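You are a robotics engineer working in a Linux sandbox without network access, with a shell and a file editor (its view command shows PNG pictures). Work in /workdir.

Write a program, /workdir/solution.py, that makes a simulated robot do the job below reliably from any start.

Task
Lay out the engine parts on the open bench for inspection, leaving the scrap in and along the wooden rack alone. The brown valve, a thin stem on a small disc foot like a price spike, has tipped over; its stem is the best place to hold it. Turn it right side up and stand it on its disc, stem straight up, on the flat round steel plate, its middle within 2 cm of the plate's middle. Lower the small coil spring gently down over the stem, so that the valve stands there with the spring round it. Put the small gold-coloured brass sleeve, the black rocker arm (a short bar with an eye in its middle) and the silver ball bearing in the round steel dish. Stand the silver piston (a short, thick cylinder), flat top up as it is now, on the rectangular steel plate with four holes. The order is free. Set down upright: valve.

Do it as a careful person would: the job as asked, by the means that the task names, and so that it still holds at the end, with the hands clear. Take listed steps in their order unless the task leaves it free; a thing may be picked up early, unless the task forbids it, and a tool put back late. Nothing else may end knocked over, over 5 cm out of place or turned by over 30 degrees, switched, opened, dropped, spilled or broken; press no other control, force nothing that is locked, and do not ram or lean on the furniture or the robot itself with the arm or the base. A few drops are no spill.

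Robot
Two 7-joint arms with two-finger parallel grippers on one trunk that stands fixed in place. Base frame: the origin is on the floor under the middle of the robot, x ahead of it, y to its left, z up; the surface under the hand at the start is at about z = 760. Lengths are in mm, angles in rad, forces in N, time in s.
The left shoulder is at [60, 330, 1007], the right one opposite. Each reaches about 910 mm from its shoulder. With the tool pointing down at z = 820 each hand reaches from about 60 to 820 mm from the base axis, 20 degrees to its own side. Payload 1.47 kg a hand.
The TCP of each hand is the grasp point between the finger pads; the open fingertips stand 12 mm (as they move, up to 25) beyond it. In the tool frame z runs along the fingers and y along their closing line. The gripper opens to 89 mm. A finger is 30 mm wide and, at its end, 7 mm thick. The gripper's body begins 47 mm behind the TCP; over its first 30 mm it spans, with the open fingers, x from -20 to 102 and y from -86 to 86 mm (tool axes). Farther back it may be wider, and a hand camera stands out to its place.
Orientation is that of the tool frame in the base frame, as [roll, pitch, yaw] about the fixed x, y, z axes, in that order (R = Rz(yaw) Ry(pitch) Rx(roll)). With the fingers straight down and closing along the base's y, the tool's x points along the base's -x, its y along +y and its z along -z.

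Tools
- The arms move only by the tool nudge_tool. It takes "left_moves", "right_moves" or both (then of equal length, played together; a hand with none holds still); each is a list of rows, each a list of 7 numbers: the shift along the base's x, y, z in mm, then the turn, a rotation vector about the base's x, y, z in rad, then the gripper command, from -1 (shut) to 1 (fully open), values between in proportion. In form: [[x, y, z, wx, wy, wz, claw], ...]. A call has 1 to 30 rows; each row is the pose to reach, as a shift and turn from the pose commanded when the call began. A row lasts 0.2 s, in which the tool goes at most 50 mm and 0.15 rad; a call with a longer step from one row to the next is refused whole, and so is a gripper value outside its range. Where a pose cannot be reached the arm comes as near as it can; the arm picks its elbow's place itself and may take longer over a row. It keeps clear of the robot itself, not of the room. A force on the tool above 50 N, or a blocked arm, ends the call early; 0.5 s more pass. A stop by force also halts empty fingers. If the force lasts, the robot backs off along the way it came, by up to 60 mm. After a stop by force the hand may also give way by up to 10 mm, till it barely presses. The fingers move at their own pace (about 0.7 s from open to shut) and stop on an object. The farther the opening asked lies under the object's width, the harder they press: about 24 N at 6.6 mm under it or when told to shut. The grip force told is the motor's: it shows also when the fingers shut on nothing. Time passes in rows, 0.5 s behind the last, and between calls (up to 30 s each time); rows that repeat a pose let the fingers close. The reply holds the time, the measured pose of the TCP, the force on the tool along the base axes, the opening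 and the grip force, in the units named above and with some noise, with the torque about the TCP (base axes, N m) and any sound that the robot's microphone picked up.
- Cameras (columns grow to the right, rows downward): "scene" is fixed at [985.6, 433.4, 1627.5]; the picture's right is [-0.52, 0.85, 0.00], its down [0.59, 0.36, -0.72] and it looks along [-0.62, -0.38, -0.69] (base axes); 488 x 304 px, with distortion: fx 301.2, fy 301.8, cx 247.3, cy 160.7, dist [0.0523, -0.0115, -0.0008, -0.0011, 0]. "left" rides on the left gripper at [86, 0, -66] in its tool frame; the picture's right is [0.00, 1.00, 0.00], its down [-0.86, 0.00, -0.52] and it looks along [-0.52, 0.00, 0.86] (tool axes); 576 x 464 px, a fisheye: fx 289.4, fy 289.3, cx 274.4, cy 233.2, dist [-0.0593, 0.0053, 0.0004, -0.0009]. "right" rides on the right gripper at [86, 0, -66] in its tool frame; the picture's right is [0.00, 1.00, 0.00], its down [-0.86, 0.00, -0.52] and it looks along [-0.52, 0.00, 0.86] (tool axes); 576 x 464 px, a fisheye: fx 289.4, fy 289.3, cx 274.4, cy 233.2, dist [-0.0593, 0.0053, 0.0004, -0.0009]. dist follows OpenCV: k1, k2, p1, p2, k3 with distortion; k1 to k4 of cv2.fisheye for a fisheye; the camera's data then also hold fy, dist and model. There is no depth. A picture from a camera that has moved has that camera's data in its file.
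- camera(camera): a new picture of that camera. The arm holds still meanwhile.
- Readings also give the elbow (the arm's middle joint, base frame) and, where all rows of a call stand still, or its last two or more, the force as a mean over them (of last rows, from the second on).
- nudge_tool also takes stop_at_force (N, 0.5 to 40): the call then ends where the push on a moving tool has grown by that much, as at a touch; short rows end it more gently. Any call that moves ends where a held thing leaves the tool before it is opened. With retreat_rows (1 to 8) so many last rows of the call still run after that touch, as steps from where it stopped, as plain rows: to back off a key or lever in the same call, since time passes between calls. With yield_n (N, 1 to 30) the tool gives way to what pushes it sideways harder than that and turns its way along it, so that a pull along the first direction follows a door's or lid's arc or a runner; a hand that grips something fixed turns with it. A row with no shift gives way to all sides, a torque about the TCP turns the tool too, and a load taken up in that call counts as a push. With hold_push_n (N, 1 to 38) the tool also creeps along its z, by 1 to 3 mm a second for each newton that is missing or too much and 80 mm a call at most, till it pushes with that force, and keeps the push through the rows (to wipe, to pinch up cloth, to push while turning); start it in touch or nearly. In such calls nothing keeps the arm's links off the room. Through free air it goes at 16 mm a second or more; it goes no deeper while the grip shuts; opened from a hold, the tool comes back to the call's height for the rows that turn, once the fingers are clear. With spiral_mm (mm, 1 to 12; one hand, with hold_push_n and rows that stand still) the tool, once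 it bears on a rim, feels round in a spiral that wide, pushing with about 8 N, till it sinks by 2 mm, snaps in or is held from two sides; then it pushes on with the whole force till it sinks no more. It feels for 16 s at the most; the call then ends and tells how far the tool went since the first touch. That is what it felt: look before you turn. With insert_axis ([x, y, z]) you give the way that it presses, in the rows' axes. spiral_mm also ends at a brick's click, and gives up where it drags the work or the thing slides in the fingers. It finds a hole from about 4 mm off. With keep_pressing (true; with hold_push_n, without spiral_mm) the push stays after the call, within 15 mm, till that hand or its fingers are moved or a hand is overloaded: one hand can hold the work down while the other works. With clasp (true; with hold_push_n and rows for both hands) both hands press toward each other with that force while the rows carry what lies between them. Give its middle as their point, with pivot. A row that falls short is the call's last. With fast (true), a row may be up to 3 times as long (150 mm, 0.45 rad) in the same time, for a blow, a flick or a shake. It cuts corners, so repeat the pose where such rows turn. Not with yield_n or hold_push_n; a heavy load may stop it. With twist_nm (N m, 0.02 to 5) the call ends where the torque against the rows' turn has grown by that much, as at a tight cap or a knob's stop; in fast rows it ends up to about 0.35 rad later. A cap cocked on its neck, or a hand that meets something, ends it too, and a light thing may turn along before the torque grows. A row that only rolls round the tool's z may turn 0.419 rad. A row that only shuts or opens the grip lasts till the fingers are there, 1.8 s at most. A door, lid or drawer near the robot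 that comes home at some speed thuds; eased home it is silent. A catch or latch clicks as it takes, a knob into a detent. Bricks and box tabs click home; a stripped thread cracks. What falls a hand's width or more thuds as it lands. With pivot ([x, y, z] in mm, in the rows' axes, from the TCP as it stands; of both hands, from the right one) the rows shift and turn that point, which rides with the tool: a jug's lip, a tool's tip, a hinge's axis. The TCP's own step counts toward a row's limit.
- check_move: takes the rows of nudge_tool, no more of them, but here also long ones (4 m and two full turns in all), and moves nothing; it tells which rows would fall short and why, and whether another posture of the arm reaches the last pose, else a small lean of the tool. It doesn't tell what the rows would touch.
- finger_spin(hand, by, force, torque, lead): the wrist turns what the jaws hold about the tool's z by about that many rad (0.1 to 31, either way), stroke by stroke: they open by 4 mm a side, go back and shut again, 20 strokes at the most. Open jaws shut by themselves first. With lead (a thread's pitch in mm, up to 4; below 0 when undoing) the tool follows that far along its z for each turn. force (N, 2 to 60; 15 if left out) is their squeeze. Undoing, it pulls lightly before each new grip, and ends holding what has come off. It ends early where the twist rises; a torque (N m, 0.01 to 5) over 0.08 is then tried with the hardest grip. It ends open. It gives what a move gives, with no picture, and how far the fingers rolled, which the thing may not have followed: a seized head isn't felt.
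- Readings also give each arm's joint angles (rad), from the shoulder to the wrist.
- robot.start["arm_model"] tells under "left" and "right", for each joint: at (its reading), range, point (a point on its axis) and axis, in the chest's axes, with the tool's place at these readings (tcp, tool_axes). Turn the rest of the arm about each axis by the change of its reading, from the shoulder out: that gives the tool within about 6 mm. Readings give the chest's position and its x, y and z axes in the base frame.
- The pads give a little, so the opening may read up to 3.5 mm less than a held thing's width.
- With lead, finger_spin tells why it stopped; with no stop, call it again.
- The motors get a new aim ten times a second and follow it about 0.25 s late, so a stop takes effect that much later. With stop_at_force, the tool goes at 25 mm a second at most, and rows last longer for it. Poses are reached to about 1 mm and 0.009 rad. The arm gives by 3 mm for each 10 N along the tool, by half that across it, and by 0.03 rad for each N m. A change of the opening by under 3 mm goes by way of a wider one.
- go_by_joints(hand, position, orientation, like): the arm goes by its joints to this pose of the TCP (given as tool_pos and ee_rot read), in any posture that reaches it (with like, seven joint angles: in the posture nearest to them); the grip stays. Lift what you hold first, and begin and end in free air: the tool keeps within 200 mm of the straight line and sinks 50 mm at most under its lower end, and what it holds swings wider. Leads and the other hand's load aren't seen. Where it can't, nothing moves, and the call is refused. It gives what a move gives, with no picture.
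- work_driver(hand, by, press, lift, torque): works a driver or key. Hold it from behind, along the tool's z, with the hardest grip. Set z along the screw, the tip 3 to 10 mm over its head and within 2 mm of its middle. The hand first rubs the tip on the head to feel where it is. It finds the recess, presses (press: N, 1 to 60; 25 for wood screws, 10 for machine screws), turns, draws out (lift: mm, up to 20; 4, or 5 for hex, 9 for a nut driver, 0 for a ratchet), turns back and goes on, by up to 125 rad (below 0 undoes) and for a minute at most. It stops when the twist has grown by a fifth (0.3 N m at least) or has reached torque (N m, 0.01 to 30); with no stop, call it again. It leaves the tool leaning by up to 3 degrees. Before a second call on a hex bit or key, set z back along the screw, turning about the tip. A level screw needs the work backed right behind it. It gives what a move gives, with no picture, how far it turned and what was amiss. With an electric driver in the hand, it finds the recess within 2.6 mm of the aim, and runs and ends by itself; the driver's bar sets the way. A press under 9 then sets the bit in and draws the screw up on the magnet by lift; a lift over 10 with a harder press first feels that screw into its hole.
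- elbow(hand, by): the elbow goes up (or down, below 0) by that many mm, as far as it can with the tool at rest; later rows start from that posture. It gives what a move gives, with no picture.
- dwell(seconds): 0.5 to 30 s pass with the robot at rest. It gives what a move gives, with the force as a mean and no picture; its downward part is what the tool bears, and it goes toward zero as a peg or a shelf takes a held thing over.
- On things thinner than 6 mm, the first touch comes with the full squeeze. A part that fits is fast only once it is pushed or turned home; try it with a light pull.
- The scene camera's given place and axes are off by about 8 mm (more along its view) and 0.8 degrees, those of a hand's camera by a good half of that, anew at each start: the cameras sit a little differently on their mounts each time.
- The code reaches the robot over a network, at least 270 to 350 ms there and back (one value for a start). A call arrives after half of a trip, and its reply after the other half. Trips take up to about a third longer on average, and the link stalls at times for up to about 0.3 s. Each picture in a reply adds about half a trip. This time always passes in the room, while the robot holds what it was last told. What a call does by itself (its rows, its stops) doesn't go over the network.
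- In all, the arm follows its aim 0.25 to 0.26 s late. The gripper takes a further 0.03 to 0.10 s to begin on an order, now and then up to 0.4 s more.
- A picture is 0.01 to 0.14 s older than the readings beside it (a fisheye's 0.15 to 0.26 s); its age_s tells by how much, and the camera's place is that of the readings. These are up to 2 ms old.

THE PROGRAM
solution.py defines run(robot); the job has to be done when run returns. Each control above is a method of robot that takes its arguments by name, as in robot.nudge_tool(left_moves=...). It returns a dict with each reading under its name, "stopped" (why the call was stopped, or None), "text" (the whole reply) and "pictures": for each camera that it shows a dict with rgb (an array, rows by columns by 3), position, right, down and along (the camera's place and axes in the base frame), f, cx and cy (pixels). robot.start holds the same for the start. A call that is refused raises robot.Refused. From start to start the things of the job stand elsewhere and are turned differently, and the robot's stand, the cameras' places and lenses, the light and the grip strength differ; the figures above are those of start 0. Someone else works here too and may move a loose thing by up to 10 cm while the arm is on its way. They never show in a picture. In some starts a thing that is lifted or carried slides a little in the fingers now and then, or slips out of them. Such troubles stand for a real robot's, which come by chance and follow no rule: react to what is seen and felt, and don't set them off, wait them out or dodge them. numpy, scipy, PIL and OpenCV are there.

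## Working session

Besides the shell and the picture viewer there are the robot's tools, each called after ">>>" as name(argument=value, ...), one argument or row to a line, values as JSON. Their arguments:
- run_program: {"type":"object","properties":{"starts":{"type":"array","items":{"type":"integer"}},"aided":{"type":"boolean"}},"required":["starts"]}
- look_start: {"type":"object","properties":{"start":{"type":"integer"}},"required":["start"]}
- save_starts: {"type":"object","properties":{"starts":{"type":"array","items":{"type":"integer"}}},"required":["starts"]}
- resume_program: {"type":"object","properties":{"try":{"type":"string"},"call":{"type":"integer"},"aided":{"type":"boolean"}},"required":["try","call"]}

Start 0 reads:
t: 0.0
left_tool_pos: [253.1, 196.4, 1248.8]
left_ee_rot: [3.141, 0.0, -3.141]
left_wrist_force: [0.0, -0.4, 0.1]
left_ft_torque: [-0.01, 0.02, 0.0]
left_opening: 88.9
left_grip_force: 0.0
left_joint angles: [0.888, -0.597, -0.136, 1.717, -0.084, 2.016, -2.402]
left_elbow: [-12.1, 427.5, 1277.9]
right_tool_pos: [386.7, -62.5, 1182.2]
right_ee_rot: [3.141, 0.0, -3.142]
right_wrist_force: [-0.5, 0.2, 0.0]
right_ft_torque: [-0.01, 0.03, -0.02]
right_opening: 88.5
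right_grip_force: 0.1
right_joint angles: [0.623, -0.117, 0.058, 1.546, 0.007, 1.712, -2.461]
right_elbow: [69.9, -314.8, 1303.9]
chest position: [-0.2, 0.0, 1006.9]
chest axes: [[1.0, -0.0002, 0.0], [0.0002, 1.0, 0.0], [0.0, 0.0, 1.0]]
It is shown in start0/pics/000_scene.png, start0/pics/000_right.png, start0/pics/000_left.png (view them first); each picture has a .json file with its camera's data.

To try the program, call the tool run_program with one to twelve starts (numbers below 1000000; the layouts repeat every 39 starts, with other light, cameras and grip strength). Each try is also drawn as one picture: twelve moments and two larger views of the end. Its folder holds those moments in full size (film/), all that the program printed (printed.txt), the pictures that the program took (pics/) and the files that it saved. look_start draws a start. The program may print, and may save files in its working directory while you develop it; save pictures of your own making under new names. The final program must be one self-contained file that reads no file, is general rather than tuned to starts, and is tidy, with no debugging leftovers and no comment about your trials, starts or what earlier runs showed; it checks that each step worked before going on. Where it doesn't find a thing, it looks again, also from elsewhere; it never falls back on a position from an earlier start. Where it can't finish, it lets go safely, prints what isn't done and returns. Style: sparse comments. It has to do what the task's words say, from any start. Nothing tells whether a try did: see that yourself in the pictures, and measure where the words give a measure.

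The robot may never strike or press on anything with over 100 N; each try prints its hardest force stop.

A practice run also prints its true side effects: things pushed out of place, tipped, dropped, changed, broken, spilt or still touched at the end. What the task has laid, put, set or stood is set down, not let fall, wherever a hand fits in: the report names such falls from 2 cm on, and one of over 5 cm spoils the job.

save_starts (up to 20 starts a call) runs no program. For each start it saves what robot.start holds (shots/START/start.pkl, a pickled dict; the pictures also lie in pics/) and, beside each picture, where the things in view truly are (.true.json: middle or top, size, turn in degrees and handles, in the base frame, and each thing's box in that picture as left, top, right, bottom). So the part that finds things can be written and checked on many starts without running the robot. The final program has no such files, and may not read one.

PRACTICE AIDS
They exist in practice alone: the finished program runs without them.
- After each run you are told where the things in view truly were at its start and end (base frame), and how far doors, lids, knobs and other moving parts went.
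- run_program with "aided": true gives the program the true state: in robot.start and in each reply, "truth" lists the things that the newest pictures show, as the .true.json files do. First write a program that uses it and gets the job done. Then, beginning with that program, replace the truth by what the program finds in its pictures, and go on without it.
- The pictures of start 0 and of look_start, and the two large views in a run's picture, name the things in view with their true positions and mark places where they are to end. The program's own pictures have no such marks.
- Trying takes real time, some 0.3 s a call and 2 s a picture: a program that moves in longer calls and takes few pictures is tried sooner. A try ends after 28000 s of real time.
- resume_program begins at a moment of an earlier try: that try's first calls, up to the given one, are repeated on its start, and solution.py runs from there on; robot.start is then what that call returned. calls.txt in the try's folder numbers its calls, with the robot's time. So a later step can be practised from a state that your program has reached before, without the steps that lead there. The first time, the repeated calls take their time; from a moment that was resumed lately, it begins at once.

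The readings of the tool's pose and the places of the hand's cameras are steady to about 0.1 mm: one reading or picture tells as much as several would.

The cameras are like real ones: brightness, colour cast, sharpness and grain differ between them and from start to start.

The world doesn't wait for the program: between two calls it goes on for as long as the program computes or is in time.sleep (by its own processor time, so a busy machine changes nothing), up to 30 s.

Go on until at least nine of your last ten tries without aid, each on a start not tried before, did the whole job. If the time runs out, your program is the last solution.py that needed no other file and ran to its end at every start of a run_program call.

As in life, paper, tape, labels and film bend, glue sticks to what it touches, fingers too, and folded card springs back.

```bash
cd /workdir; ls -laR . | head -50; cat start0/pics/*.json; nproc; free -g; python3 -V; pip list 2>/dev/null
```

```text
.:
total 16
drwxr-xr-x  4 agent agent 4096 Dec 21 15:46 .
drwxr-xr-x 22 root  root  4096 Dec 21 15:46 ..
drwxr-xr-x  2 agent agent 4096 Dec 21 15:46 pics
drwxr-xr-x  3 agent agent 4096 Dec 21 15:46 start0

./pics:
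total 8
drwxr-xr-x 2 agent agent 4096 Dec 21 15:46 .
drwxr-xr-x 4 agent agent 4096 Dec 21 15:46 ..

./start0:
total 12
drwxr-xr-x 3 agent agent 4096 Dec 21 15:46 .
drwxr-xr-x 4 agent agent 4096 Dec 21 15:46 ..
drwxr-xr-x 2 agent agent 4096 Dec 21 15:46 pics

./start0/pics:
total 948
drwxr-xr-x 2 agent agent   4096 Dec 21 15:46 .
drwxr-xr-x 3 agent agent   4096 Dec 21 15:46 ..
-rw-r--r-- 1 agent agent    270 Jan  1  1970 000_left.json
-rw-r--r-- 1 agent agent 342177 Jan  1  1970 000_left.png
-rw-r--r-- 1 agent agent    269 Jan  1  1970 000_right.json
-rw-r--r-- 1 agent agent 377944 Jan  1  1970 000_right.png
-rw-r--r-- 1 agent agent    276 Jan  1  1970 000_scene.json
-rw-r--r-- 1 agent agent 224475 Jan  1  1970 000_scene.png
{"position": [167.1, 195.7, 1315.3], "right": [0.0009, 1.0, 0.0007], "down": [0.8555, -0.0011, 0.5178], "along": [0.5178, 0.0001, -0.8555], "f": 289.4, "cx": 274.4, "cy": 233.2, "fy": 289.3, "dist": [-0.0593, 0.0053, 0.0004, -0.0009], "model": "fisheye", "age_s": 0.183}{"position": [300.1, -61.6, 1248.5], "right": [0.0009, 1.0, 0.0006], "down": [0.8554, -0.001, 0.5181], "along": [0.5181, 0.0001, -0.8554], "f": 289.4, "cx": 274.4, "cy": 233.2, "fy": 289.3, "dist": [-0.0593, 0.0053, 0.0004, -0.0009], "model": "fisheye", "age_s": 0.214}{"position": [985.6, 433.4, 1627.5], "right": [-0.5209, 0.8536, 0.0], "down": [0.5914, 0.3609, -0.7211], "along": [-0.6155, -0.3756, -0.6928], "f": 301.2, "cx": 247.3, "cy": 160.7, "fy": 301.8, "dist": [0.0523, -0.0115, -0.0008, -0.0011, 0], "model": "radial", "age_s": 0.078}2
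               total        used        free      shared  buff/cache   available
Mem:               3           0           3           0           0           3
Swap:              0           0           0
Python 3.13.15
```

View /workdir/start0/pics/000_scene.png

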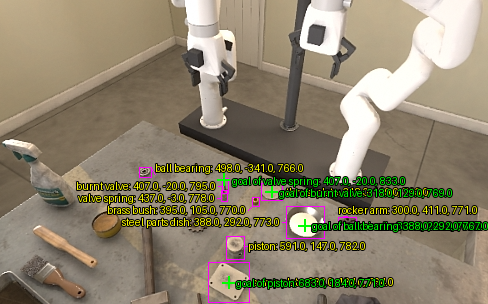

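View /workdir/start0/pics/000_right.png

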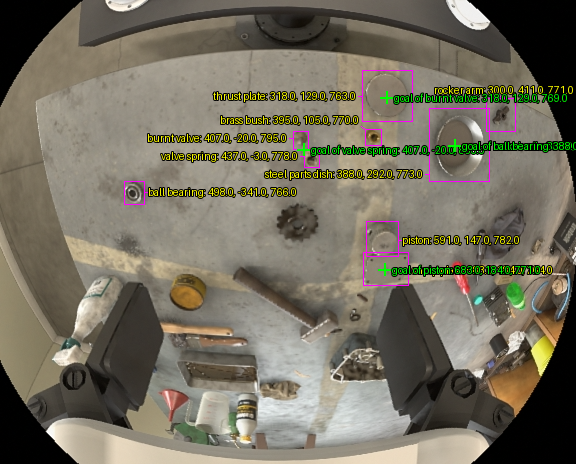

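View /workdir/start0/pics/000_left.png

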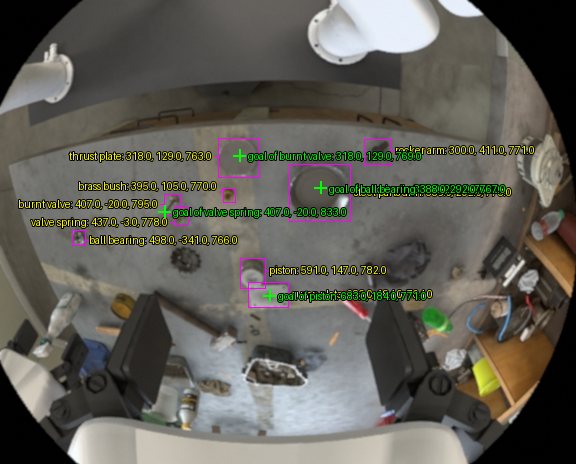

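>>> save_starts(
  starts=[0,1,2,3,4,5,6,7,8,9,10,11,12,13,14,15,16,17,18,19],
)

```text
shots/0: start.pkl, pics/000_scene.true.json, pics/000_right.true.json, pics/000_left.true.json
shots/1: start.pkl, pics/000_scene.true.json, pics/000_right.true.json, pics/000_left.true.json
shots/2: start.pkl, pics/000_scene.true.json, pics/000_right.true.json, pics/000_left.true.json
shots/3: start.pkl, pics/000_scene.true.json, pics/000_right.true.json, pics/000_left.true.json
shots/4: start.pkl, pics/000_scene.true.json, pics/000_right.true.json, pics/000_left.true.json
shots/5: start.pkl, pics/000_scene.true.json, pics/000_right.true.json, pics/000_left.true.json
shots/6: start.pkl, pics/000_scene.true.json, pics/000_right.true.json, pics/000_left.true.json
shots/7: start.pkl, pics/000_scene.true.json, pics/000_right.true.json, pics/000_left.true.json
shots/8: start.pkl, pics/000_scene.true.json, pics/000_right.true.json, pics/000_left.true.json
shots/9: start.pkl, pics/000_scene.true.json, pics/000_right.true.json, pics/000_left.true.json
shots/10: start.pkl, pics/000_scene.true.json, pics/000_right.true.json, pics/000_left.true.json
shots/11: start.pkl, pics/000_scene.true.json, pics/000_right.true.json, pics/000_left.true.json
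shots/12: start.pkl, pics/000_scene.true.json, pics/000_right.true.json, pics/000_left.true.json
shots/13: start.pkl, pics/000_scene.true.json, pics/000_right.true.json, pics/000_left.true.json
shots/14: start.pkl, pics/000_scene.true.json, pics/000_right.true.json, pics/000_left.true.json
shots/15: start.pkl, pics/000_scene.true.json, pics/000_right.true.json, pics/000_left.true.json
shots/16: start.pkl, pics/000_scene.true.json, pics/000_right.true.json, pics/000_left.true.json
shots/17: start.pkl, pics/000_scene.true.json, pics/000_right.true.json, pics/000_left.true.json
shots/18: start.pkl, pics/000_scene.true.json, pics/000_right.true.json, pics/000_left.true.json
shots/19: start.pkl, pics/000_scene.true.json, pics/000_right.true.json, pics/000_left.true.json
```

```bash
cd /workdir; ls -R shots | head -40; python3 -c "
import numpy, scipy, cv2, PIL; print(numpy.__version__, scipy.__version__, cv2.__version__, PIL.__version__)
import pkgutil; print([m.name for m in pkgutil.iter_modules() if 'site-packages' in str(m.module_finder)])"; which gcc g++ cc clang
```

```text
shots:
0
1
10
11
12
13
14
15
16
17
18
19
2
3
4
5
6
7
8
9

shots/0:
pics
start.pkl

shots/0/pics:
000_left.json
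000_left.png
000_left.true.json
000_right.json
000_right.png
000_right.true.json
000_scene.json
000_scene.png
000_scene.true.json

shots/1:
pics
start.pkl
2.3.5 1.16.1 4.12.0 12.3.0
['OpenGL', 'PIL', 'absl', 'etils', 'fsspec', 'glfw', 'importlib_resources', 'mujoco', 'numpy', 'scipy', 'typing_extensions', 'zipp']which: no gcc in (/usr/local/sbin:/usr/local/bin:/usr/sbin:/usr/bin:/sbin:/bin)
which: no g++ in (/usr/local/sbin:/usr/local/bin:/usr/sbin:/usr/bin:/sbin:/bin)
which: no cc in (/usr/local/sbin:/usr/local/bin:/usr/sbin:/usr/bin:/sbin:/bin)
which: no clang in (/usr/local/sbin:/usr/local/bin:/usr/sbin:/usr/bin:/sbin:/bin)
```

```bash
cd /workdir; cat shots/0/pics/000_right.true.json; echo; cat shots/0/pics/000_scene.true.json | head -c 600; python3 -c "
import pickle
d=pickle.load(open('shots/0/start.pkl','rb'))
for k,v in d.items():
    if k=='pictures':
        for c,p in v.items(): print(c,{a:(b if a!='rgb' else b.shape) for a,b in p.items()})
    else: print(k,v)
"
```

```text
{"time_s": 0.0, "things": [{"name": "burnt valve", "centre": [407.0, -20.0, 795.0], "size": [25.0, 24.0, 70.0], "yaw": -90.0, "tilt": 0, "foot_top_z": [760.0, 830.0], "box": [293, 131, 308, 149]}, {"name": "thrust plate", "centre": [318.0, 129.0, 763.0], "size": [80.0, 78.0, 6.0], "yaw": 82.0, "tilt": 0, "foot_top_z": [760.0, 766.0], "box": [362, 70, 412, 121]}, {"name": "valve spring", "centre": [437.0, -3.0, 778.0], "size": [23.0, 23.0, 36.0], "yaw": -43.0, "tilt": 0, "foot_top_z": [760.0, 796.0], "box": [304, 149, 319, 167]}, {"name": "brass bush", "centre": [395.0, 105.0, 770.0], "size": [22.0, 22.0, 20.0], "yaw": 103.0, "tilt": 0, "foot_top_z": [760.0, 780.0], "box": [365, 129, 381, 145]}, {"name": "steel parts dish", "centre": [388.0, 292.0, 773.0], "size": [124.0, 121.0, 26.0], "yaw":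 72.0, "tilt": 0, "foot_top_z": [760.0, 786.0], "box": [429, 108, 489, 181]}, {"name": "rocker arm", "centre": [300.0, 411.0, 771.0], "size": [60.0, 22.0, 22.0], "yaw": -44.0, "tilt": 0, "foot_top_z": [760.0, 782.0], "box": [486, 98, 515, 131]}, {"name": "piston", "centre": [591.0, 147.0, 782.0], "size": [53.0, 53.0, 45.0], "yaw": -111.0, "tilt": 0, "foot_top_z": [760.0, 805.0], "box": [366, 221, 398, 256]}, {"name": "sump plate", "centre": [683.0, 184.0, 764.0], "size": [100.0, 80.0, 8.0], "yaw": 93.0, "tilt": 0, "foot_top_z": [760.0, 768.0], "box": [363, 252, 408, 285]}, {"name": "ball bearing", "centre": [498.0, -341.0, 766.0], "size": [42.0, 42.0, 12.0], "yaw": 83.0, "tilt": 0, "foot_top_z": [760.0, 772.0], "box": [124, 181, 144, 204]}]}
{"time_s": 0.0, "things": [{"name": "burnt valve", "centre": [407.0, -20.0, 795.0], "size": [25.0, 24.0, 70.0], "yaw": -90.0, "tilt": 0, "foot_top_z": [760.0, 830.0], "box": [222, 178, 228, 193]}, {"name": "thrust plate", "centre": [318.0, 129.0, 763.0], "size": [80.0, 78.0, 6.0], "yaw": 82.0, "tilt": 0, "foot_top_z": [760.0, 766.0], "box": [261, 183, 282, 200]}, {"name": "valve spring", "centre": [437.0, -3.0, 778.0], "size": [23.0, 23.0, 36.0], "yaw": -43.0, "tilt": 0, "foot_top_z": [760.0, 796.0], "box": [221, 190, 227, 201]}, {"name": "brass bush", "centre": [395.0, 105.0, 770.0], "size": stopped None
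text t: 0.0
left_tool_pos: [253.1, 196.4, 1248.8]
left_ee_rot: [3.141, 0.0, -3.141]
left_wrist_force: [0.0, -0.4, 0.1]
left_ft_torque: [-0.01, 0.02, 0.0]
left_opening: 88.9
left_grip_force: 0.0
left_joint angles: [0.888, -0.597, -0.136, 1.717, -0.084, 2.016, -2.402]
left_elbow: [-12.1, 427.5, 1277.9]
right_tool_pos: [386.7, -62.5, 1182.2]
right_ee_rot: [3.141, 0.0, -3.142]
right_wrist_force: [-0.5, 0.2, 0.0]
right_ft_torque: [-0.01, 0.03, -0.02]
right_opening: 88.5
right_grip_force: 0.1
right_joint angles: [0.623, -0.117, 0.058, 1.546, 0.007, 1.712, -2.461]
right_elbow: [69.9, -314.8, 1303.9]
chest position: [-0.2, 0.0, 1006.9]
chest axes: [[1.0, -0.0002, 0.0], [0.0002, 1.0, 0.0], [0.0, 0.0, 1.0]]
t 0.0
left_tool_pos [253.1, 196.4, 1248.8]
left_ee_rot [3.141, 0.0, -3.141]
left_wrist_force [0.0, -0.4, 0.1]
left_ft_torque [-0.01, 0.02, 0.0]
left_opening 88.9
left_grip_force 0.0
left_joint angles [0.888, -0.597, -0.136, 1.717, -0.084, 2.016, -2.402]
left_elbow [-12.1, 427.5, 1277.9]
right_tool_pos [386.7, -62.5, 1182.2]
right_ee_rot [3.141, 0.0, -3.142]
right_wrist_force [-0.5, 0.2, 0.0]
right_ft_torque [-0.01, 0.03, -0.02]
right_opening 88.5
right_grip_force 0.1
right_joint angles [0.623, -0.117, 0.058, 1.546, 0.007, 1.712, -2.461]
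right_elbow [69.9, -314.8, 1303.9]
chest position [-0.2, 0.0, 1006.9]
chest axes [[1.0, -0.0002, 0.0], [0.0002, 1.0, 0.0], [0.0, 0.0, 1.0]]
scene {'position': array([ 985.6,  433.4, 1627.5]), 'right': array([-0.5209,  0.8536,  0.    ]), 'down': array([ 0.5914,  0.3609, -0.7211]), 'along': array([-0.6155, -0.3756, -0.6928]), 'f': 301.2, 'cx': 247.3, 'cy': 160.7, 'fy': 301.8, 'dist': array([ 0.0523, -0.0115, -0.0008, -0.0011,  0.    ]), 'model': 'radial', 'age_s': 0.078, 'rgb': (304, 488, 3)}
right {'position': array([ 300.1,  -61.6, 1248.5]), 'right': array([9.e-04, 1.e+00, 6.e-04]), 'down': array([ 0.8554, -0.001 ,  0.5181]), 'along': array([ 5.181e-01,  1.000e-04, -8.554e-01]), 'f': 289.4, 'cx': 274.4, 'cy': 233.2, 'fy': 289.3, 'dist': array([-0.0593,  0.0053,  0.0004, -0.0009]), 'model': 'fisheye', 'age_s': 0.214, 'rgb': (464, 576, 3)}
left {'position': array([ 167.1,  195.7, 1315.3]), 'right': array([9.e-04, 1.e+00, 7.e-04]), 'down': array([ 0.8555, -0.0011,  0.5178]), 'along': array([ 5.178e-01,  1.000e-04, -8.555e-01]), 'f': 289.4, 'cx': 274.4, 'cy': 233.2, 'fy': 289.3, 'dist': array([-0.0593,  0.0053,  0.0004, -0.0009]), 'model': 'fisheye', 'age_s': 0.183, 'rgb': (464, 576, 3)}
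arm_model {'left': {'at': [0.88837, -0.59708, -0.13561, 1.7174, -0.0843, 2.01586, -2.40192], 'range': [[-3.05433, 3.05433], [-2.02458, 2.05949], [-3.05433, 3.05433], [-0.05236, 3.15905], [-3.05433, 3.05433], [-1.65806, 3.10669], [-3.05433, 3.05433]], 'point': [[60.0, 330.0, 0.0], [60.0, 330.0, 0.0], [-43.9, 457.8, 242.3], [-11.2, 428.9, 271.6], [197.0, 247.7, 488.6], [197.0, 247.7, 488.6], [253.1, 196.5, 391.6]], 'axis': [[0.0, 0.0, -1.0], [0.7761, 0.6306, 0.0], [0.3545, -0.4363, -0.827], [0.6985, 0.7116, -0.076], [-0.6667, 0.6086, -0.4303], [0.6741, 0.7386, 0.0001], [0.0002, -0.0003, 1.0]], 'slides': [False, False, False, False, False, False, False], 'tcp': [253.1, 196.6, 241.8], 'tool_axes': [[-1.0, 0.0002, 0.0002], [0.0002, 1.0, 0.0003], [-0.0002, 0.0003, -1.0]]}, 'right': {'at': [0.62291, -0.11641, 0.05742, 1.54601, 0.00663, 1.71182, -2.46039], 'range': [[-3.05433, 3.05433], [-2.02458, 2.05949], [-3.05433, 3.05433], [-0.05236, 3.15905], [-3.05433, 3.05433], [-1.65806, 3.10669], [-3.05433, 3.05433]], 'point': [[60.0, -330.0, 0.0], [60.0, -330.0, 0.0], [32.4, -349.9, 291.0], [72.9, -317.0, 297.1], [327.5, -110.0, 422.0], [327.5, -110.0, 422.0], [386.6, -62.2, 325.0]], 'axis': [[0.0, 0.0, 1.0], [-0.5834, 0.8122, 0.0], [-0.0944, -0.0678, 0.9932], [-0.6288, 0.7775, -0.0067], [0.7692, 0.6233, 0.1406], [-0.6296, 0.777, -0.0001], [0.0001, 0.0, -1.0]], 'slides': [False, False, False, False, False, False, False], 'tcp': [386.6, -62.2, 175.2], 'tool_axes': [[-1.0, 0.0002, -0.0001], [0.0002, 1.0, 0.0], [0.0001, 0.0, -1.0]]}}
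```

View /workdir/shots/0/pics/000_right.png

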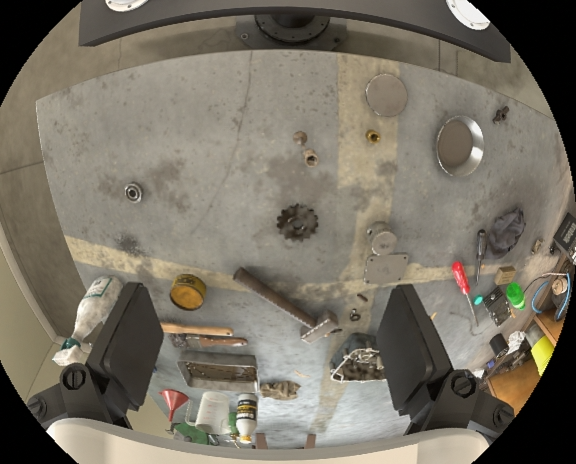

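>>> save_starts(
  starts=[20,21,22,23,24,25,26,27,28,29,30,31,32,33,34,35,36,37,38,39],
)

```text
shots/20: start.pkl, pics/000_scene.true.json, pics/000_right.true.json, pics/000_left.true.json
shots/21: start.pkl, pics/000_scene.true.json, pics/000_right.true.json, pics/000_left.true.json
shots/22: start.pkl, pics/000_scene.true.json, pics/000_right.true.json, pics/000_left.true.json
shots/23: start.pkl, pics/000_scene.true.json, pics/000_right.true.json, pics/000_left.true.json
shots/24: start.pkl, pics/000_scene.true.json, pics/000_right.true.json, pics/000_left.true.json
shots/25: start.pkl, pics/000_scene.true.json, pics/000_right.true.json, pics/000_left.true.json
shots/26: start.pkl, pics/000_scene.true.json, pics/000_right.true.json, pics/000_left.true.json
shots/27: start.pkl, pics/000_scene.true.json, pics/000_right.true.json, pics/000_left.true.json
shots/28: start.pkl, pics/000_scene.true.json, pics/000_right.true.json, pics/000_left.true.json
shots/29: start.pkl, pics/000_scene.true.json, pics/000_right.true.json, pics/000_left.true.json
shots/30: start.pkl, pics/000_scene.true.json, pics/000_right.true.json, pics/000_left.true.json
shots/31: start.pkl, pics/000_scene.true.json, pics/000_right.true.json, pics/000_left.true.json
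shots/32: start.pkl, pics/000_scene.true.json, pics/000_right.true.json, pics/000_left.true.json
shots/33: start.pkl, pics/000_scene.true.json, pics/000_right.true.json, pics/000_left.true.json
shots/34: start.pkl, pics/000_scene.true.json, pics/000_right.true.json, pics/000_left.true.json
shots/35: start.pkl, pics/000_scene.true.json, pics/000_right.true.json, pics/000_left.true.json
shots/36: start.pkl, pics/000_scene.true.json, pics/000_right.true.json, pics/000_left.true.json
shots/37: start.pkl, pics/000_scene.true.json, pics/000_right.true.json, pics/000_left.true.json
shots/38: start.pkl, pics/000_scene.true.json, pics/000_right.true.json, pics/000_left.true.json
shots/39: start.pkl, pics/000_scene.true.json, pics/000_right.true.json, pics/000_left.true.json
```

```bash
cd /workdir; mkdir -p tools view; cat > tools/tr.py <<'E'
import json,glob,pickle
def truth(s):
    T={}
    for c in ['scene','right','left']:
        for t in json.load(open(f'/workdir/shots/{s}/pics/000_{c}.true.json'))['things']:
            T.setdefault(t['name'],dict(t,boxes={}))['boxes'][c]=t.get('box')
    return T
def start(s): return pickle.load(open(f'/workdir/shots/{s}/start.pkl','rb'))
E
python3 -c "
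import sys; sys.path.insert(0,'tools')
from tr import *
names=set()
for s in range(40): names|=set(truth(s))
for n in sorted(names):
    print(n)
    for s in range(40):
        t=truth(s).get(n)
        if t: print('  ',s,t['centre'],t['size'],t['yaw'],t['tilt'],t['foot_top_z'],''.join(k[0] for k in t['boxes']), {k:v for k,v in t.items() if k not in ('name','centre','size','yaw','tilt','foot_top_z','box','boxes')} or '')
" | sed 's/\.0//g'
```

```text
ball bearing
   0 [498, -341, 766] [42, 42, 12] 83 0 [760, 772] srl 
   1 [540, -410, 766] [42, 42, 12] -5 0 [760, 772] srl 
   2 [543, -248, 766] [42, 42, 12] 13 0 [760, 772] srl 
   3 [416, -308, 766] [42, 42, 12] 89 0 [760, 772] srl 
   4 [502, -394, 766] [42, 42, 12] 104 0 [760, 772] srl 
   5 [416, -349, 766] [42, 42, 12] 35 0 [760, 772] srl 
   6 [457, -294, 766] [42, 42, 12] 94 0 [760, 772] srl 
   7 [520, -388, 766] [42, 42, 12] -69 0 [760, 772] srl 
   8 [578, -353, 766] [42, 42, 12] -154 0 [760, 772] srl 
   9 [347, -134, 766] [42, 42, 12] -65 0 [760, 772] srl 
   10 [450, -209, 766] [42, 42, 12] 94 0 [760, 772] srl 
   11 [385, -222, 766] [42, 42, 12] -40 0 [760, 772] srl 
   12 [478, -423, 766] [42, 42, 12] 174 0 [760, 772] srl 
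   13 [444, -248, 766] [42, 42, 12] 65 0 [760, 772] srl 
   14 [456, -156, 766] [42, 42, 12] -18 0 [760, 772] srl 
   15 [341, -380, 766] [42, 42, 12] 2 0 [760, 772] srl 
   16 [395, -286, 766] [42, 42, 12] 70 0 [760, 772] srl 
   17 [401, -275, 766] [42, 42, 12] 100 0 [760, 772] srl 
   18 [366, -39, 766] [42, 42, 12] 152 0 [760, 772] srl 
   19 [494, -99, 766] [42, 42, 12] -91 0 [760, 772] srl 
   20 [310, -204, 766] [42, 42, 12] 118 0 [760, 772] srl 
   21 [530, -286, 766] [42, 42, 12] -87 0 [760, 772] srl 
   22 [480, -280, 766] [42, 42, 12] -30 0 [760, 772] srl 
   23 [445, -149, 766] [42, 42, 12] 64 0 [760, 772] srl 
   24 [541, -376, 766] [42, 42, 12] 116 0 [760, 772] srl 
   25 [604, -201, 766] [42, 42, 12] -152 0 [760, 772] srl 
   26 [645, -322, 766] [42, 42, 12] -147 0 [760, 772] srl 
   27 [484, -403, 766] [42, 42, 12] 38 0 [760, 772] srl 
   28 [470, -257, 766] [42, 42, 12] 14 0 [760, 772] srl 
   29 [658, -328, 766] [42, 42, 12] -117 0 [760, 772] srl 
   30 [487, -402, 766] [42, 42, 12] -6 0 [760, 772] srl 
   31 [580, -300, 766] [42, 42, 12] -94 0 [760, 772] srl 
   32 [609, -369, 766] [42, 42, 12] -107 0 [760, 772] srl 
   33 [463, -31, 766] [42, 42, 12] 136 0 [760, 772] srl 
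   34 [478, -138, 766] [42, 42, 12] 57 0 [760, 772] srl 
   35 [645, -308, 766] [42, 42, 12] 13 0 [760, 772] srl 
   36 [582, -205, 766] [42, 42, 12] -39 0 [760, 772] srl 
   37 [510, -347, 766] [42, 42, 12] -142 0 [760, 772] srl 
   38 [484, -389, 766] [42, 42, 12] 163 0 [760, 772] srl 
   39 [498, -341, 766] [42, 42, 12] 83 0 [760, 772] srl 
brass bush
   0 [395, 105, 770] [22, 22, 20] 103 0 [760, 780] srl 
   1 [320, -122, 770] [22, 22, 20] 162 0 [760, 780] srl 
   2 [423, 22, 770] [22, 22, 20] -120 0 [760, 780] srl 
   3 [318, -193, 770] [22, 22, 20] 134 0 [760, 780] srl 
   4 [325, -156, 770] [22, 22, 20] 41 0 [760, 780] srl 
   5 [344, -62, 770] [22, 22, 20] 7 0 [760, 780] srl 
   6 [491, -216, 770] [22, 22, 20] 130 0 [760, 780] srl 
   7 [464, -228, 770] [22, 22, 20] 27 0 [760, 780] srl 
   8 [330, -93, 770] [22, 22, 20] -61 0 [760, 780] srl 
   9 [472, 130, 770] [22, 22, 20] 21 0 [760, 780] srl 
   10 [609, -160, 770] [22, 22, 20] -48 0 [760, 780] srl 
   11 [372, -331, 770] [22, 22, 20] 94 0 [760, 780] srl 
   12 [325, -60, 770] [22, 22, 20] -21 0 [760, 780] srl 
   13 [360, -155, 770] [22, 22, 20] 171 0 [760, 780] srl 
   14 [459, -16, 770] [22, 22, 20] 115 0 [760, 780] srl 
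   15 [350, -248, 770] [22, 22, 20] 86 0 [760, 780] srl 
   16 [405, -119, 770] [22, 22, 20] 93 0 [760, 780] srl 
   17 [393, -28, 770] [22, 22, 20] 69 0 [760, 780] srl 
   18 [363, -112, 770] [22, 22, 20] -130 0 [760, 780] srl 
   19 [532, -39, 770] [22, 22, 20] -162 0 [760, 780] srl 
   20 [279, 79, 770] [22, 22, 20] -1 0 [760, 780] srl 
   21 [528, 60, 770] [22, 22, 20] 155 0 [760, 780] srl 
   22 [275, -195, 770] [22, 22, 20] 112 0 [760, 780] srl 
   23 [460, -266, 770] [22, 22, 20] -22 0 [760, 780] srl 
   24 [450, -213, 770] [22, 22, 20] -58 0 [760, 780] srl 
   25 [384, -255, 770] [22, 22, 20] 97 0 [760, 780] srl 
   26 [496, 25, 770] [22, 22, 20] 26 0 [760, 780] srl 
   27 [513, -29, 770] [22, 22, 20] 18 0 [760, 780] srl 
   28 [419, 3, 770] [22, 22, 20] -111 0 [760, 780] srl 
   29 [427, 18, 770] [22, 22, 20] 0 0 [760, 780] srl 
   30 [415, -289, 770] [22, 22, 20] 177 0 [760, 780] srl 
   31 [314, -37, 770] [22, 22, 20] -84 0 [760, 780] srl 
   32 [368, -86, 770] [22, 22, 20] 9 0 [760, 780] srl 
   33 [396, -185, 770] [22, 22, 20] -137 0 [760, 780] srl 
   34 [433, -231, 770] [22, 22, 20] 153 0 [760, 780] srl 
   35 [493, -280, 770] [22, 22, 20] 106 0 [760, 780] srl 
   36 [540, -279, 770] [22, 22, 20] 80 0 [760, 780] srl 
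   37 [380, 126, 770] [22, 22, 20] 8 0 [760, 780] srl 
   38 [565, 6, 770] [22, 22, 20] 4 0 [760, 780] srl 
   39 [395, 105, 770] [22, 22, 20] 103 0 [760, 780] srl 
burnt valve
   0 [407, -20, 795] [25, 24, 70] -90 0 [760, 830] srl 
   1 [407, -120, 795] [25, 24, 70] -90 0 [760, 830] srl 
   2 [407, -20, 795] [25, 24, 70] -90 0 [760, 830] srl 
   3 [457, -70, 795] [25, 24, 70] -90 0 [760, 830] srl 
   4 [457, -70, 795] [25, 24, 70] -90 0 [760, 830] srl 
   5 [407, -70, 795] [25, 24, 70] -90 0 [760, 830] srl 
   6 [407, -70, 795] [25, 24, 70] -90 0 [760, 830] srl 
   7 [407, -70, 795] [25, 24, 70] -90 0 [760, 830] srl 
   8 [407, -20, 795] [25, 24, 70] -90 0 [760, 830] srl 
   9 [407, -20, 795] [25, 24, 70] -90 0 [760, 830] srl 
   10 [407, -70, 795] [25, 24, 70] -90 0 [760, 830] srl 
   11 [407, -120, 795] [25, 24, 70] -90 0 [760, 830] srl 
   12 [407, -70, 795] [25, 24, 70] -90 0 [760, 830] srl 
   13 [407, -20, 795] [25, 24, 70] -90 0 [760, 830] srl 
   14 [407, -20, 795] [25, 24, 70] -90 0 [760, 830] srl 
   15 [407, -120, 795] [25, 24, 70] -90 0 [760, 830] srl 
   16 [438, 25, 771] [25, 24, 70] -22 103 [746, 795] srl 
   17 [407, -70, 795] [25, 24, 70] -90 0 [760, 830] srl 
   18 [407, -20, 795] [25, 24, 70] -90 0 [760, 830] srl 
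   19 [457, -70, 795] [25, 24, 70] -90 0 [760, 830] srl 
   20 [407, -70, 795] [25, 24, 70] -90 0 [760, 830] srl 
   21 [407, -120, 795] [25, 24, 70] -90 0 [760, 830] srl 
   22 [407, -20, 795] [25, 24, 70] -90 0 [760, 830] srl 
   23 [457, -20, 795] [25, 24, 70] -90 0 [760, 830] srl 
   24 [457, -120, 795] [25, 24, 70] -90 0 [760, 830] srl 
   25 [407, -20, 795] [25, 24, 70] -90 0 [760, 830] srl 
   26 [457, -120, 795] [25, 24, 70] -90 0 [760, 830] srl 
   27 [457, -70, 795] [25, 24, 70] -90 0 [760, 830] srl 
   28 [407, -70, 795] [25, 24, 70] -90 0 [760, 830] srl 
   29 [457, -70, 795] [25, 24, 70] -90 0 [760, 830] srl 
   30 [407, -70, 795] [25, 24, 70] -90 0 [760, 830] srl 
   31 [407, -70, 795] [25, 24, 70] -90 0 [760, 830] srl 
   32 [407, -70, 795] [25, 24, 70] -90 0 [760, 830] srl 
   33 [457, -20, 807] [25, 24, 70] -90 0 [772, 842] srl 
   34 [407, -70, 795] [25, 24, 70] -90 0 [760, 830] srl 
   35 [407, -70, 795] [25, 24, 70] -90 0 [760, 830] srl 
   36 [407, -70, 795] [25, 24, 70] -90 0 [760, 830] srl 
   37 [407, -70, 795] [25, 24, 70] -90 0 [760, 830] srl 
   38 [457, -70, 795] [25, 24, 70] -90 0 [760, 830] srl 
   39 [407, -20, 795] [25, 24, 70] -90 0 [760, 830] srl 
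piston
   0 [591, 147, 782] [53, 53, 45] -111 0 [760, 805] srl 
   1 [440, -55, 782] [53, 53, 45] -26 0 [760, 805] srl 
   2 [542, 69, 782] [53, 53, 45] -16 0 [760, 805] srl 
   3 [508, 37, 782] [53, 53, 45] 165 0 [760, 805] srl 
   4 [531, -54, 782] [53, 53, 45] -178 0 [760, 805] srl 
   5 [414, 167, 782] [53, 53, 45] -98 0 [760, 805] srl 
   6 [740, 213, 782] [53, 53, 45] -116 0 [760, 805] srl 
   7 [471, -77, 782] [53, 53, 45] -78 0 [760, 805] srl 
   8 [454, 123, 782] [53, 53, 45] -128 0 [760, 805] srl 
   9 [597, 111, 782] [53, 53, 45] 101 0 [760, 805] srl 
   10 [546, 198, 782] [53, 53, 45] -173 0 [760, 805] srl 
   11 [532, -16, 782] [53, 53, 45] -177 0 [760, 805] srl 
   12 [467, -73, 782] [53, 53, 45] -100 0 [760, 805] srl 
   13 [512, 106, 782] [53, 53, 45] -175 0 [760, 805] srl 
   14 [603, 292, 782] [53, 53, 45] -66 0 [760, 805] srl 
   15 [648, 200, 782] [53, 53, 45] -66 0 [760, 805] srl 
   16 [464, 216, 782] [53, 53, 45] 126 0 [760, 805] srl 
   17 [448, 65, 782] [53, 53, 45] -29 0 [760, 805] srl 
   18 [703, 260, 782] [53, 53, 45] 118 0 [760, 805] srl 
   19 [643, 256, 782] [53, 53, 45] 146 0 [760, 805] srl 
   20 [574, 28, 782] [53, 53, 45] 6 0 [760, 805] srl 
   21 [444, -6, 782] [53, 53, 45] 41 0 [760, 805] srl 
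   22 [662, 277, 782] [53, 53, 45] 160 0 [760, 805] srl 
   23 [626, -121, 782] [53, 53, 45] -125 0 [760, 805] srl 
   24 [521, 25, 782] [53, 53, 45] 65 0 [760, 805] srl 
   25 [592, -127, 782] [53, 53, 45] -7 0 [760, 805] srl 
   26 [426, 40, 782] [53, 53, 45] -16 0 [760, 805] srl 
   27 [585, -172, 782] [53, 53, 45] 52 0 [760, 805] srl 
   28 [494, 46, 782] [53, 53, 45] -121 0 [760, 805] srl 
   29 [494, 63, 782] [53, 53, 45] 164 0 [760, 805] srl 
   30 [451, -133, 782] [53, 53, 45] 93 0 [760, 805] srl 
   31 [501, 40, 782] [53, 53, 45] 18 0 [760, 805] srl 
   32 [518, 17, 782] [53, 53, 45] -99 0 [760, 805] srl 
   33 [824, 241, 782] [53, 53, 45] 166 0 [760, 805] srl 
   34 [562, 14, 782] [53, 53, 45] 86 0 [760, 805] srl 
   35 [566, -212, 782] [53, 53, 45] 30 0 [760, 805] srl 
   36 [385, 1, 782] [53, 53, 45] -108 0 [760, 805] srl 
   37 [542, 39, 782] [53, 53, 45] -4 0 [760, 805] srl 
   38 [462, -4, 782] [53, 53, 45] -1 0 [760, 805] srl 
   39 [591, 147, 782] [53, 53, 45] -111 0 [760, 805] srl 
rocker arm
   0 [300, 411, 771] [60, 22, 22] -44 0 [760, 782] srl 
   1 [455, 220, 771] [60, 22, 22] -127 0 [760, 782] srl 
   2 [455, 390, 771] [60, 22, 22] -8 0 [760, 782] srl 
   3 [398, 257, 771] [60, 22, 22] 128 0 [760, 782] srl 
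   4 [412, 425, 771] [60, 22, 22] 67 0 [760, 782] srl 
   5 [427, 426, 771] [60, 22, 22] -56 0 [760, 782] srl 
   6 [367, 260, 771] [60, 22, 22] -144 0 [760, 782] srl 
   7 [339, 172, 771] [60, 22, 22] 170 0 [760, 782] srl 
   8 [415, 411, 771] [60, 22, 22] 110 0 [760, 782] srl 
   9 [359, 473, 771] [60, 22, 22] 162 0 [760, 782] srl 
   10 [466, 278, 771] [60, 22, 22] -15 0 [760, 782] srl 
   11 [575, 119, 771] [60, 22, 22] 145 0 [760, 782] srl 
   12 [410, 426, 771] [60, 22, 22] 28 0 [760, 782] srl 
   13 [394, 465, 771] [60, 22, 22] 120 0 [760, 782] srl 
   14 [456, 117, 771] [60, 22, 22] 30 0 [760, 782] srl 
   15 [391, 336, 771] [60, 22, 22] 55 0 [760, 782] srl 
   16 [350, 529, 771] [60, 22, 22] 38 0 [760, 782] srl 
   17 [431, 360, 771] [60, 22, 22] 50 0 [760, 782] srl 
   18 [282, 320, 771] [60, 22, 22] -87 0 [760, 782] srl 
   19 [473, 252, 771] [60, 22, 22] -10 0 [760, 782] srl 
   20 [280, 286, 771] [60, 22, 22] 98 0 [760, 782] srl 
   21 [341, 382, 771] [60, 22, 22] -23 0 [760, 782] srl 
   22 [328, 370, 771] [60, 22, 22] -180 0 [760, 782] srl 
   23 [421, 284, 771] [60, 22, 22] 79 0 [760, 782] srl 
   24 [569, 321, 771] [60, 22, 22] 58 0 [760, 782] srl 
   25 [410, 492, 771] [60, 22, 22] -89 0 [760, 782] srl 
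   26 [386, 214, 771] [60, 22, 22] 143 0 [760, 782] srl 
   27 [387, 345, 771] [60, 22, 22] -73 0 [760, 782] srl 
   28 [387, 303, 771] [60, 22, 22] -34 0 [760, 782] srl 
   29 [488, 391, 771] [60, 22, 22] -112 0 [760, 782] srl 
   30 [285, 270, 771] [60, 22, 22] 17 0 [760, 782] srl 
   31 [324, 206, 771] [60, 22, 22] -121 0 [760, 782] srl 
   32 [501, 364, 771] [60, 22, 22] 6 0 [760, 782] srl 
   33 [462, 503, 771] [60, 22, 22] -1 0 [760, 782] srl 
   34 [274, 294, 771] [60, 22, 22] -9 0 [760, 782] srl 
   35 [320, 139, 771] [60, 22, 22] -108 0 [760, 782] srl 
   36 [614, 302, 771] [60, 22, 22] -99 0 [760, 782] srl 
   37 [319, 425, 771] [60, 22, 22] -82 0 [760, 782] srl 
   38 [445, 406, 771] [60, 22, 22] -41 0 [760, 782] srl 
   39 [300, 411, 771] [60, 22, 22] -44 0 [760, 782] srl 
steel parts dish
   0 [388, 292, 773] [124, 121, 26] 72 0 [760, 786] srl 
   1 [519, 81, 773] [124, 121, 26] -178 0 [760, 786] srl 
   2 [329, 163, 773] [124, 121, 26] 126 0 [760, 786] srl 
   3 [566, 192, 773] [124, 121, 26] 114 0 [760, 786] srl 
   4 [405, 244, 773] [124, 121, 26] -65 0 [760, 786] srl 
   5 [311, 307, 773] [124, 121, 26] -165 0 [760, 786] srl 
   6 [431, 366, 773] [124, 121, 26] 176 0 [760, 786] srl 
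   7 [467, 254, 773] [124, 121, 26] -108 0 [760, 786] srl 
   8 [547, 250, 773] [124, 121, 26] -11 0 [760, 786] srl 
   9 [428, 248, 773] [124, 121, 26] 17 0 [760, 786] srl 
   10 [418, 120, 773] [124, 121, 26] -14 0 [760, 786] srl 
   11 [348, 305, 773] [124, 121, 26] -33 0 [760, 786] srl 
   12 [363, 178, 773] [124, 121, 26] -9 0 [760, 786] srl 
   13 [463, 313, 773] [124, 121, 26] 33 0 [760, 786] srl 
   14 [305, 381, 773] [124, 121, 26] -2 0 [760, 786] srl 
   15 [353, 18, 773] [124, 121, 26] -157 0 [760, 786] srl 
   16 [571, 335, 773] [124, 121, 26] -6 0 [760, 786] srl 
   17 [513, 225, 773] [124, 121, 26] -131 0 [760, 786] srl 
   18 [452, 257, 773] [124, 121, 26] 125 0 [760, 786] srl 
   19 [568, 91, 773] [124, 121, 26] -75 0 [760, 786] srl 
   20 [398, 274, 773] [124, 121, 26] 39 0 [760, 786] srl 
   21 [476, 229, 773] [124, 121, 26] 166 0 [760, 786] srl 
   22 [505, 129, 773] [124, 121, 26] 121 0 [760, 786] srl 
   23 [601, 327, 773] [124, 121, 26] 97 0 [760, 786] srl 
   24 [476, 178, 773] [124, 121, 26] -91 0 [760, 786] srl 
   25 [470, 237, 773] [124, 121, 26] -90 0 [760, 786] srl 
   26 [521, 173, 773] [124, 121, 26] 131 0 [760, 786] srl 
   27 [498, 217, 773] [124, 121, 26] -99 0 [760, 786] srl 
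   28 [514, 234, 773] [124, 121, 26] -98 0 [760, 786] srl 
   29 [565, 221, 773] [124, 121, 26] 73 0 [760, 786] srl 
   30 [546, 249, 773] [124, 121, 26] -162 0 [760, 786] srl 
   31 [498, 261, 773] [124, 121, 26] -10 0 [760, 786] srl 
   32 [345, 349, 773] [124, 121, 26] 139 0 [760, 786] srl 
   33 [555, 305, 773] [124, 121, 26] 107 0 [760, 786] srl 
   34 [481, 126, 773] [124, 121, 26] 170 0 [760, 786] srl 
   35 [470, 187, 773] [124, 121, 26] -90 0 [760, 786] srl 
   36 [379, 340, 773] [124, 121, 26] 88 0 [760, 786] srl 
   37 [441, 248, 773] [124, 121, 26] -64 0 [760, 786] srl 
   38 [568, 152, 773] [124, 121, 26] 15 0 [760, 786] srl 
   39 [388, 292, 773] [124, 121, 26] 72 0 [760, 786] srl 
sump plate
   0 [683, 184, 764] [100, 80, 8] 93 0 [760, 768] srl 
   1 [684, 132, 764] [100, 80, 8] -110 0 [760, 768] srl 
   2 [487, 209, 764] [100, 80, 8] -62 0 [760, 768] srl 
   3 [776, 197, 764] [100, 80, 8] 93 0 [760, 768] srl 
   4 [655, 235, 764] [100, 80, 8] -122 0 [760, 768] srl 
   5 [676, 173, 764] [100, 80, 8] 29 0 [760, 768] srl 
   6 [610, 234, 764] [100, 80, 8] 172 0 [760, 768] srl 
   7 [677, 145, 764] [100, 80, 8] -133 0 [760, 768] srl 
   8 [692, 245, 764] [100, 80, 8] -103 0 [760, 768] srl 
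   9 [681, 271, 764] [100, 80, 8] -106 0 [760, 768] srl 
   10 [575, 111, 764] [100, 80, 8] 2 0 [760, 768] srl 
   11 [459, 94, 764] [100, 80, 8] 21 0 [760, 768] srl 
   12 [762, 213, 764] [100, 80, 8] -65 0 [760, 768] srl 
   13 [681, 251, 764] [100, 80, 8] 114 0 [760, 768] srl 
   14 [590, 133, 764] [100, 80, 8] 92 0 [760, 768] srl 
   15 [603, 89, 764] [100, 80, 8] -108 0 [760, 768] srl 
   16 [600, 184, 764] [100, 80, 8] -70 0 [760, 768] srl 
   17 [692, 151, 764] [100, 80, 8] -83 0 [760, 768] srl 
   18 [602, 270, 764] [100, 80, 8] 97 0 [760, 768] srl 
   19 [780, 209, 764] [100, 80, 8] 132 0 [760, 768] srl 
   20 [656, 173, 764] [100, 80, 8] 162 0 [760, 768] srl 
   21 [615, 80, 764] [100, 80, 8] 176 0 [760, 768] srl 
   22 [667, 158, 764] [100, 80, 8] 3 0 [760, 768] srl 
   23 [824, 252, 764] [100, 80, 8] -19 0 [760, 768] srl 
   24 [615, 171, 764] [100, 80, 8] -1 0 [760, 768] srl 
   25 [613, 236, 764] [100, 80, 8] 28 0 [760, 768] srl 
   26 [680, 88, 764] [100, 80, 8] 81 0 [760, 768] srl 
   27 [707, 212, 764] [100, 80, 8] 101 0 [760, 768] srl 
   28 [672, 140, 764] [100, 80, 8] 8 0 [760, 768] srl 
   29 [739, 191, 764] [100, 80, 8] 105 0 [760, 768] srl 
   30 [696, 215, 764] [100, 80, 8] -88 0 [760, 768] srl 
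   31 [666, 216, 764] [100, 80, 8] 120 0 [760, 768] srl 
   32 [664, 159, 764] [100, 80, 8] 108 0 [760, 768] srl 
   33 [593, 129, 764] [100, 80, 8] -93 0 [760, 768] srl 
   34 [639, 187, 764] [100, 80, 8] 86 0 [760, 768] srl 
   35 [625, 193, 764] [100, 80, 8] 89 0 [760, 768] srl 
   36 [544, 124, 764] [100, 80, 8] -83 0 [760, 768] srl 
   37 [657, 191, 764] [100, 80, 8] 19 0 [760, 768] srl 
   38 [718, 182, 764] [100, 80, 8] 103 0 [760, 768] srl 
   39 [683, 184, 764] [100, 80, 8] 93 0 [760, 768] srl 
thrust plate
   0 [318, 129, 763] [80, 78, 6] 82 0 [760, 766] srl 
   1 [350, 109, 763] [80, 78, 6] 1 0 [760, 766] srl 
   2 [324, 23, 763] [80, 78, 6] 178 0 [760, 766] srl 
   3 [382, 68, 763] [80, 78, 6] -15 0 [760, 766] srl 
   4 [388, 34, 763] [80, 78, 6] -31 0 [760, 766] srl 
   5 [480, 58, 763] [80, 78, 6] 63 0 [760, 766] srl 
   6 [316, 48, 763] [80, 78, 6] 84 0 [760, 766] srl 
   7 [471, 49, 763] [80, 78, 6] -84 0 [760, 766] srl 
   8 [337, 57, 763] [80, 78, 6] 142 0 [760, 766] srl 
   9 [397, 45, 763] [80, 78, 6] -38 0 [760, 766] srl 
   10 [313, -124, 763] [80, 78, 6] 132 0 [760, 766] srl 
   11 [317, 49, 763] [80, 78, 6] 136 0 [760, 766] srl 
   12 [419, 34, 763] [80, 78, 6] 105 0 [760, 766] srl 
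   13 [386, 121, 763] [80, 78, 6] -149 0 [760, 766] srl 
   14 [330, 95, 763] [80, 78, 6] -179 0 [760, 766] srl 
   15 [319, -137, 763] [80, 78, 6] 176 0 [760, 766] srl 
   16 [390, 9, 763] [80, 78, 6] 139 0 [760, 766] srl 
   17 [312, -20, 763] [80, 78, 6] -92 0 [760, 766] srl 
   18 [376, 65, 763] [80, 78, 6] -106 0 [760, 766] srl 
   19 [371, 99, 763] [80, 78, 6] 62 0 [760, 766] srl 
   20 [458, 60, 763] [80, 78, 6] 69 0 [760, 766] srl 
   21 [328, -7, 763] [80, 78, 6] 82 0 [760, 766] srl 
   22 [293, 50, 763] [80, 78, 6] -35 0 [760, 766] srl 
   23 [471, 94, 763] [80, 78, 6] 149 0 [760, 766] srl 
   24 [339, -109, 763] [80, 78, 6] -167 0 [760, 766] srl 
   25 [333, 77, 763] [80, 78, 6] -39 0 [760, 766] srl 
   26 [519, -99, 763] [80, 78, 6] 81 0 [760, 766] srl 
   27 [390, -71, 763] [80, 78, 6] 107 0 [760, 766] srl 
   28 [308, -75, 763] [80, 78, 6] -115 0 [760, 766] srl 
   29 [380, 157, 763] [80, 78, 6] 96 0 [760, 766] srl 
   30 [294, 149, 763] [80, 78, 6] -166 0 [760, 766] srl 
   31 [337, 36, 763] [80, 78, 6] -75 0 [760, 766] srl 
   32 [423, 24, 763] [80, 78, 6] -74 0 [760, 766] srl 
   33 [473, 70, 763] [80, 78, 6] 100 0 [760, 766] srl 
   34 [321, 96, 763] [80, 78, 6] -105 0 [760, 766] srl 
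   35 [464, 66, 763] [80, 78, 6] -173 0 [760, 766] srl 
   36 [284, -38, 763] [80, 78, 6] 94 0 [760, 766] srl 
   37 [421, 28, 763] [80, 78, 6] 143 0 [760, 766] srl 
   38 [411, 127, 763] [80, 78, 6] 18 0 [760, 766] srl 
   39 [318, 129, 763] [80, 78, 6] 82 0 [760, 766] srl 
valve spring
   0 [437, -3, 778] [23, 23, 36] -43 0 [760, 796] srl 
   1 [400, -178, 778] [23, 23, 36] 9 0 [760, 796] srl 
   2 [579, -304, 778] [23, 23, 36] 175 0 [760, 796] srl 
   3 [491, -119, 778] [23, 23, 36] -113 0 [760, 796] srl 
   4 [677, -324, 778] [23, 23, 36] 46 0 [760, 796] srl 
   5 [335, -233, 778] [23, 23, 36] -35 0 [760, 796] srl 
   6 [339, -100, 778] [23, 23, 36] 82 0 [760, 796] srl 
   7 [576, -392, 778] [23, 23, 36] 155 0 [760, 796] srl 
   8 [543, -205, 778] [23, 23, 36] -61 0 [760, 796] srl 
   9 [491, -197, 778] [23, 23, 36] -71 0 [760, 796] srl 
   10 [459, -89, 778] [23, 23, 36] 72 0 [760, 796] srl 
   11 [613, -368, 778] [23, 23, 36] -103 0 [760, 796] srl 
   12 [596, 0, 778] [23, 23, 36] 132 0 [760, 796] srl 
   13 [306, -17, 778] [23, 23, 36] 25 0 [760, 796] srl 
   14 [436, -265, 778] [23, 23, 36] -53 0 [760, 796] srl 
   15 [562, -47, 778] [23, 23, 36] 159 0 [760, 796] srl 
   16 [540, -291, 778] [23, 23, 36] -178 0 [760, 796] srl 
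   17 [443, -175, 778] [23, 23, 36] 31 0 [760, 796] srl 
   18 [509, 49, 778] [23, 23, 36] -77 0 [760, 796] srl 
   19 [363, -96, 778] [23, 23, 36] -108 0 [760, 796] srl 
   20 [415, -277, 778] [23, 23, 36] -134 0 [760, 796] srl 
   21 [417, -164, 778] [23, 23, 36] 22 0 [760, 796] srl 
   22 [414, -61, 778] [23, 23, 36] -164 0 [760, 796] srl 
   23 [543, -97, 778] [23, 23, 36] 77 0 [760, 796] srl 
   24 [603, -409, 778] [23, 23, 36] -26 0 [760, 796] srl 
   25 [361, -90, 778] [23, 23, 36] -113 0 [760, 796] srl 
   26 [426, -310, 778] [23, 23, 36] -84 0 [760, 796] srl 
   27 [544, 31, 778] [23, 23, 36] -74 0 [760, 796] srl 
   28 [385, -366, 778] [23, 23, 36] 142 0 [760, 796] srl 
   29 [413, -318, 778] [23, 23, 36] 85 0 [760, 796] srl 
   30 [477, 75, 778] [23, 23, 36] -73 0 [760, 796] srl 
   31 [334, -275, 778] [23, 23, 36] 154 0 [760, 796] srl 
   32 [512, -280, 778] [23, 23, 36] 143 0 [760, 796] srl 
   33 [573, -88, 778] [23, 23, 36] -15 0 [760, 796] srl 
   34 [396, -302, 778] [23, 23, 36] -141 0 [760, 796] srl 
   35 [470, -366, 778] [23, 23, 36] -138 0 [760, 796] srl 
   36 [470, -299, 778] [23, 23, 36] -145 0 [760, 796] srl 
   37 [408, -372, 778] [23, 23, 36] -121 0 [760, 796] srl 
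   38 [355, 0, 778] [23, 23, 36] 100 0 [760, 796] srl 
   39 [437, -3, 778] [23, 23, 36] -43 0 [760, 796] srl 
```

```bash
cd /workdir; cat > tools/crops.py <<'E'
import sys; sys.path.insert(0,'/workdir/tools')
from tr import *
import cv2, numpy as np
name=sys.argv[1]; cam=sys.argv[2]; R=int(sys.argv[3])
tiles=[]
for s in range(40):
    t=truth(s)[name]; b=t['boxes'][cam]
    im=start(s)['pictures'][cam]['rgb']
    cx,cy=(b[0]+b[2])/2,(b[1]+b[3])/2
    c=cv2.getRectSubPix(im,(2*R,2*R),(cx,cy))
    c=cv2.resize(c,(200,200),interpolation=cv2.INTER_CUBIC)
    cv2.putText(c,str(s),(2,14),0,0.5,(255,255,0),1)
    tiles.append(c)
M=np.vstack([np.hstack(tiles[i:i+8]) for i in range(0,40,8)])
cv2.imwrite('/workdir/view/crops.png',M[:,:,::-1])
E
python3 tools/crops.py "burnt valve" right 30
```

```text
(no output)
```

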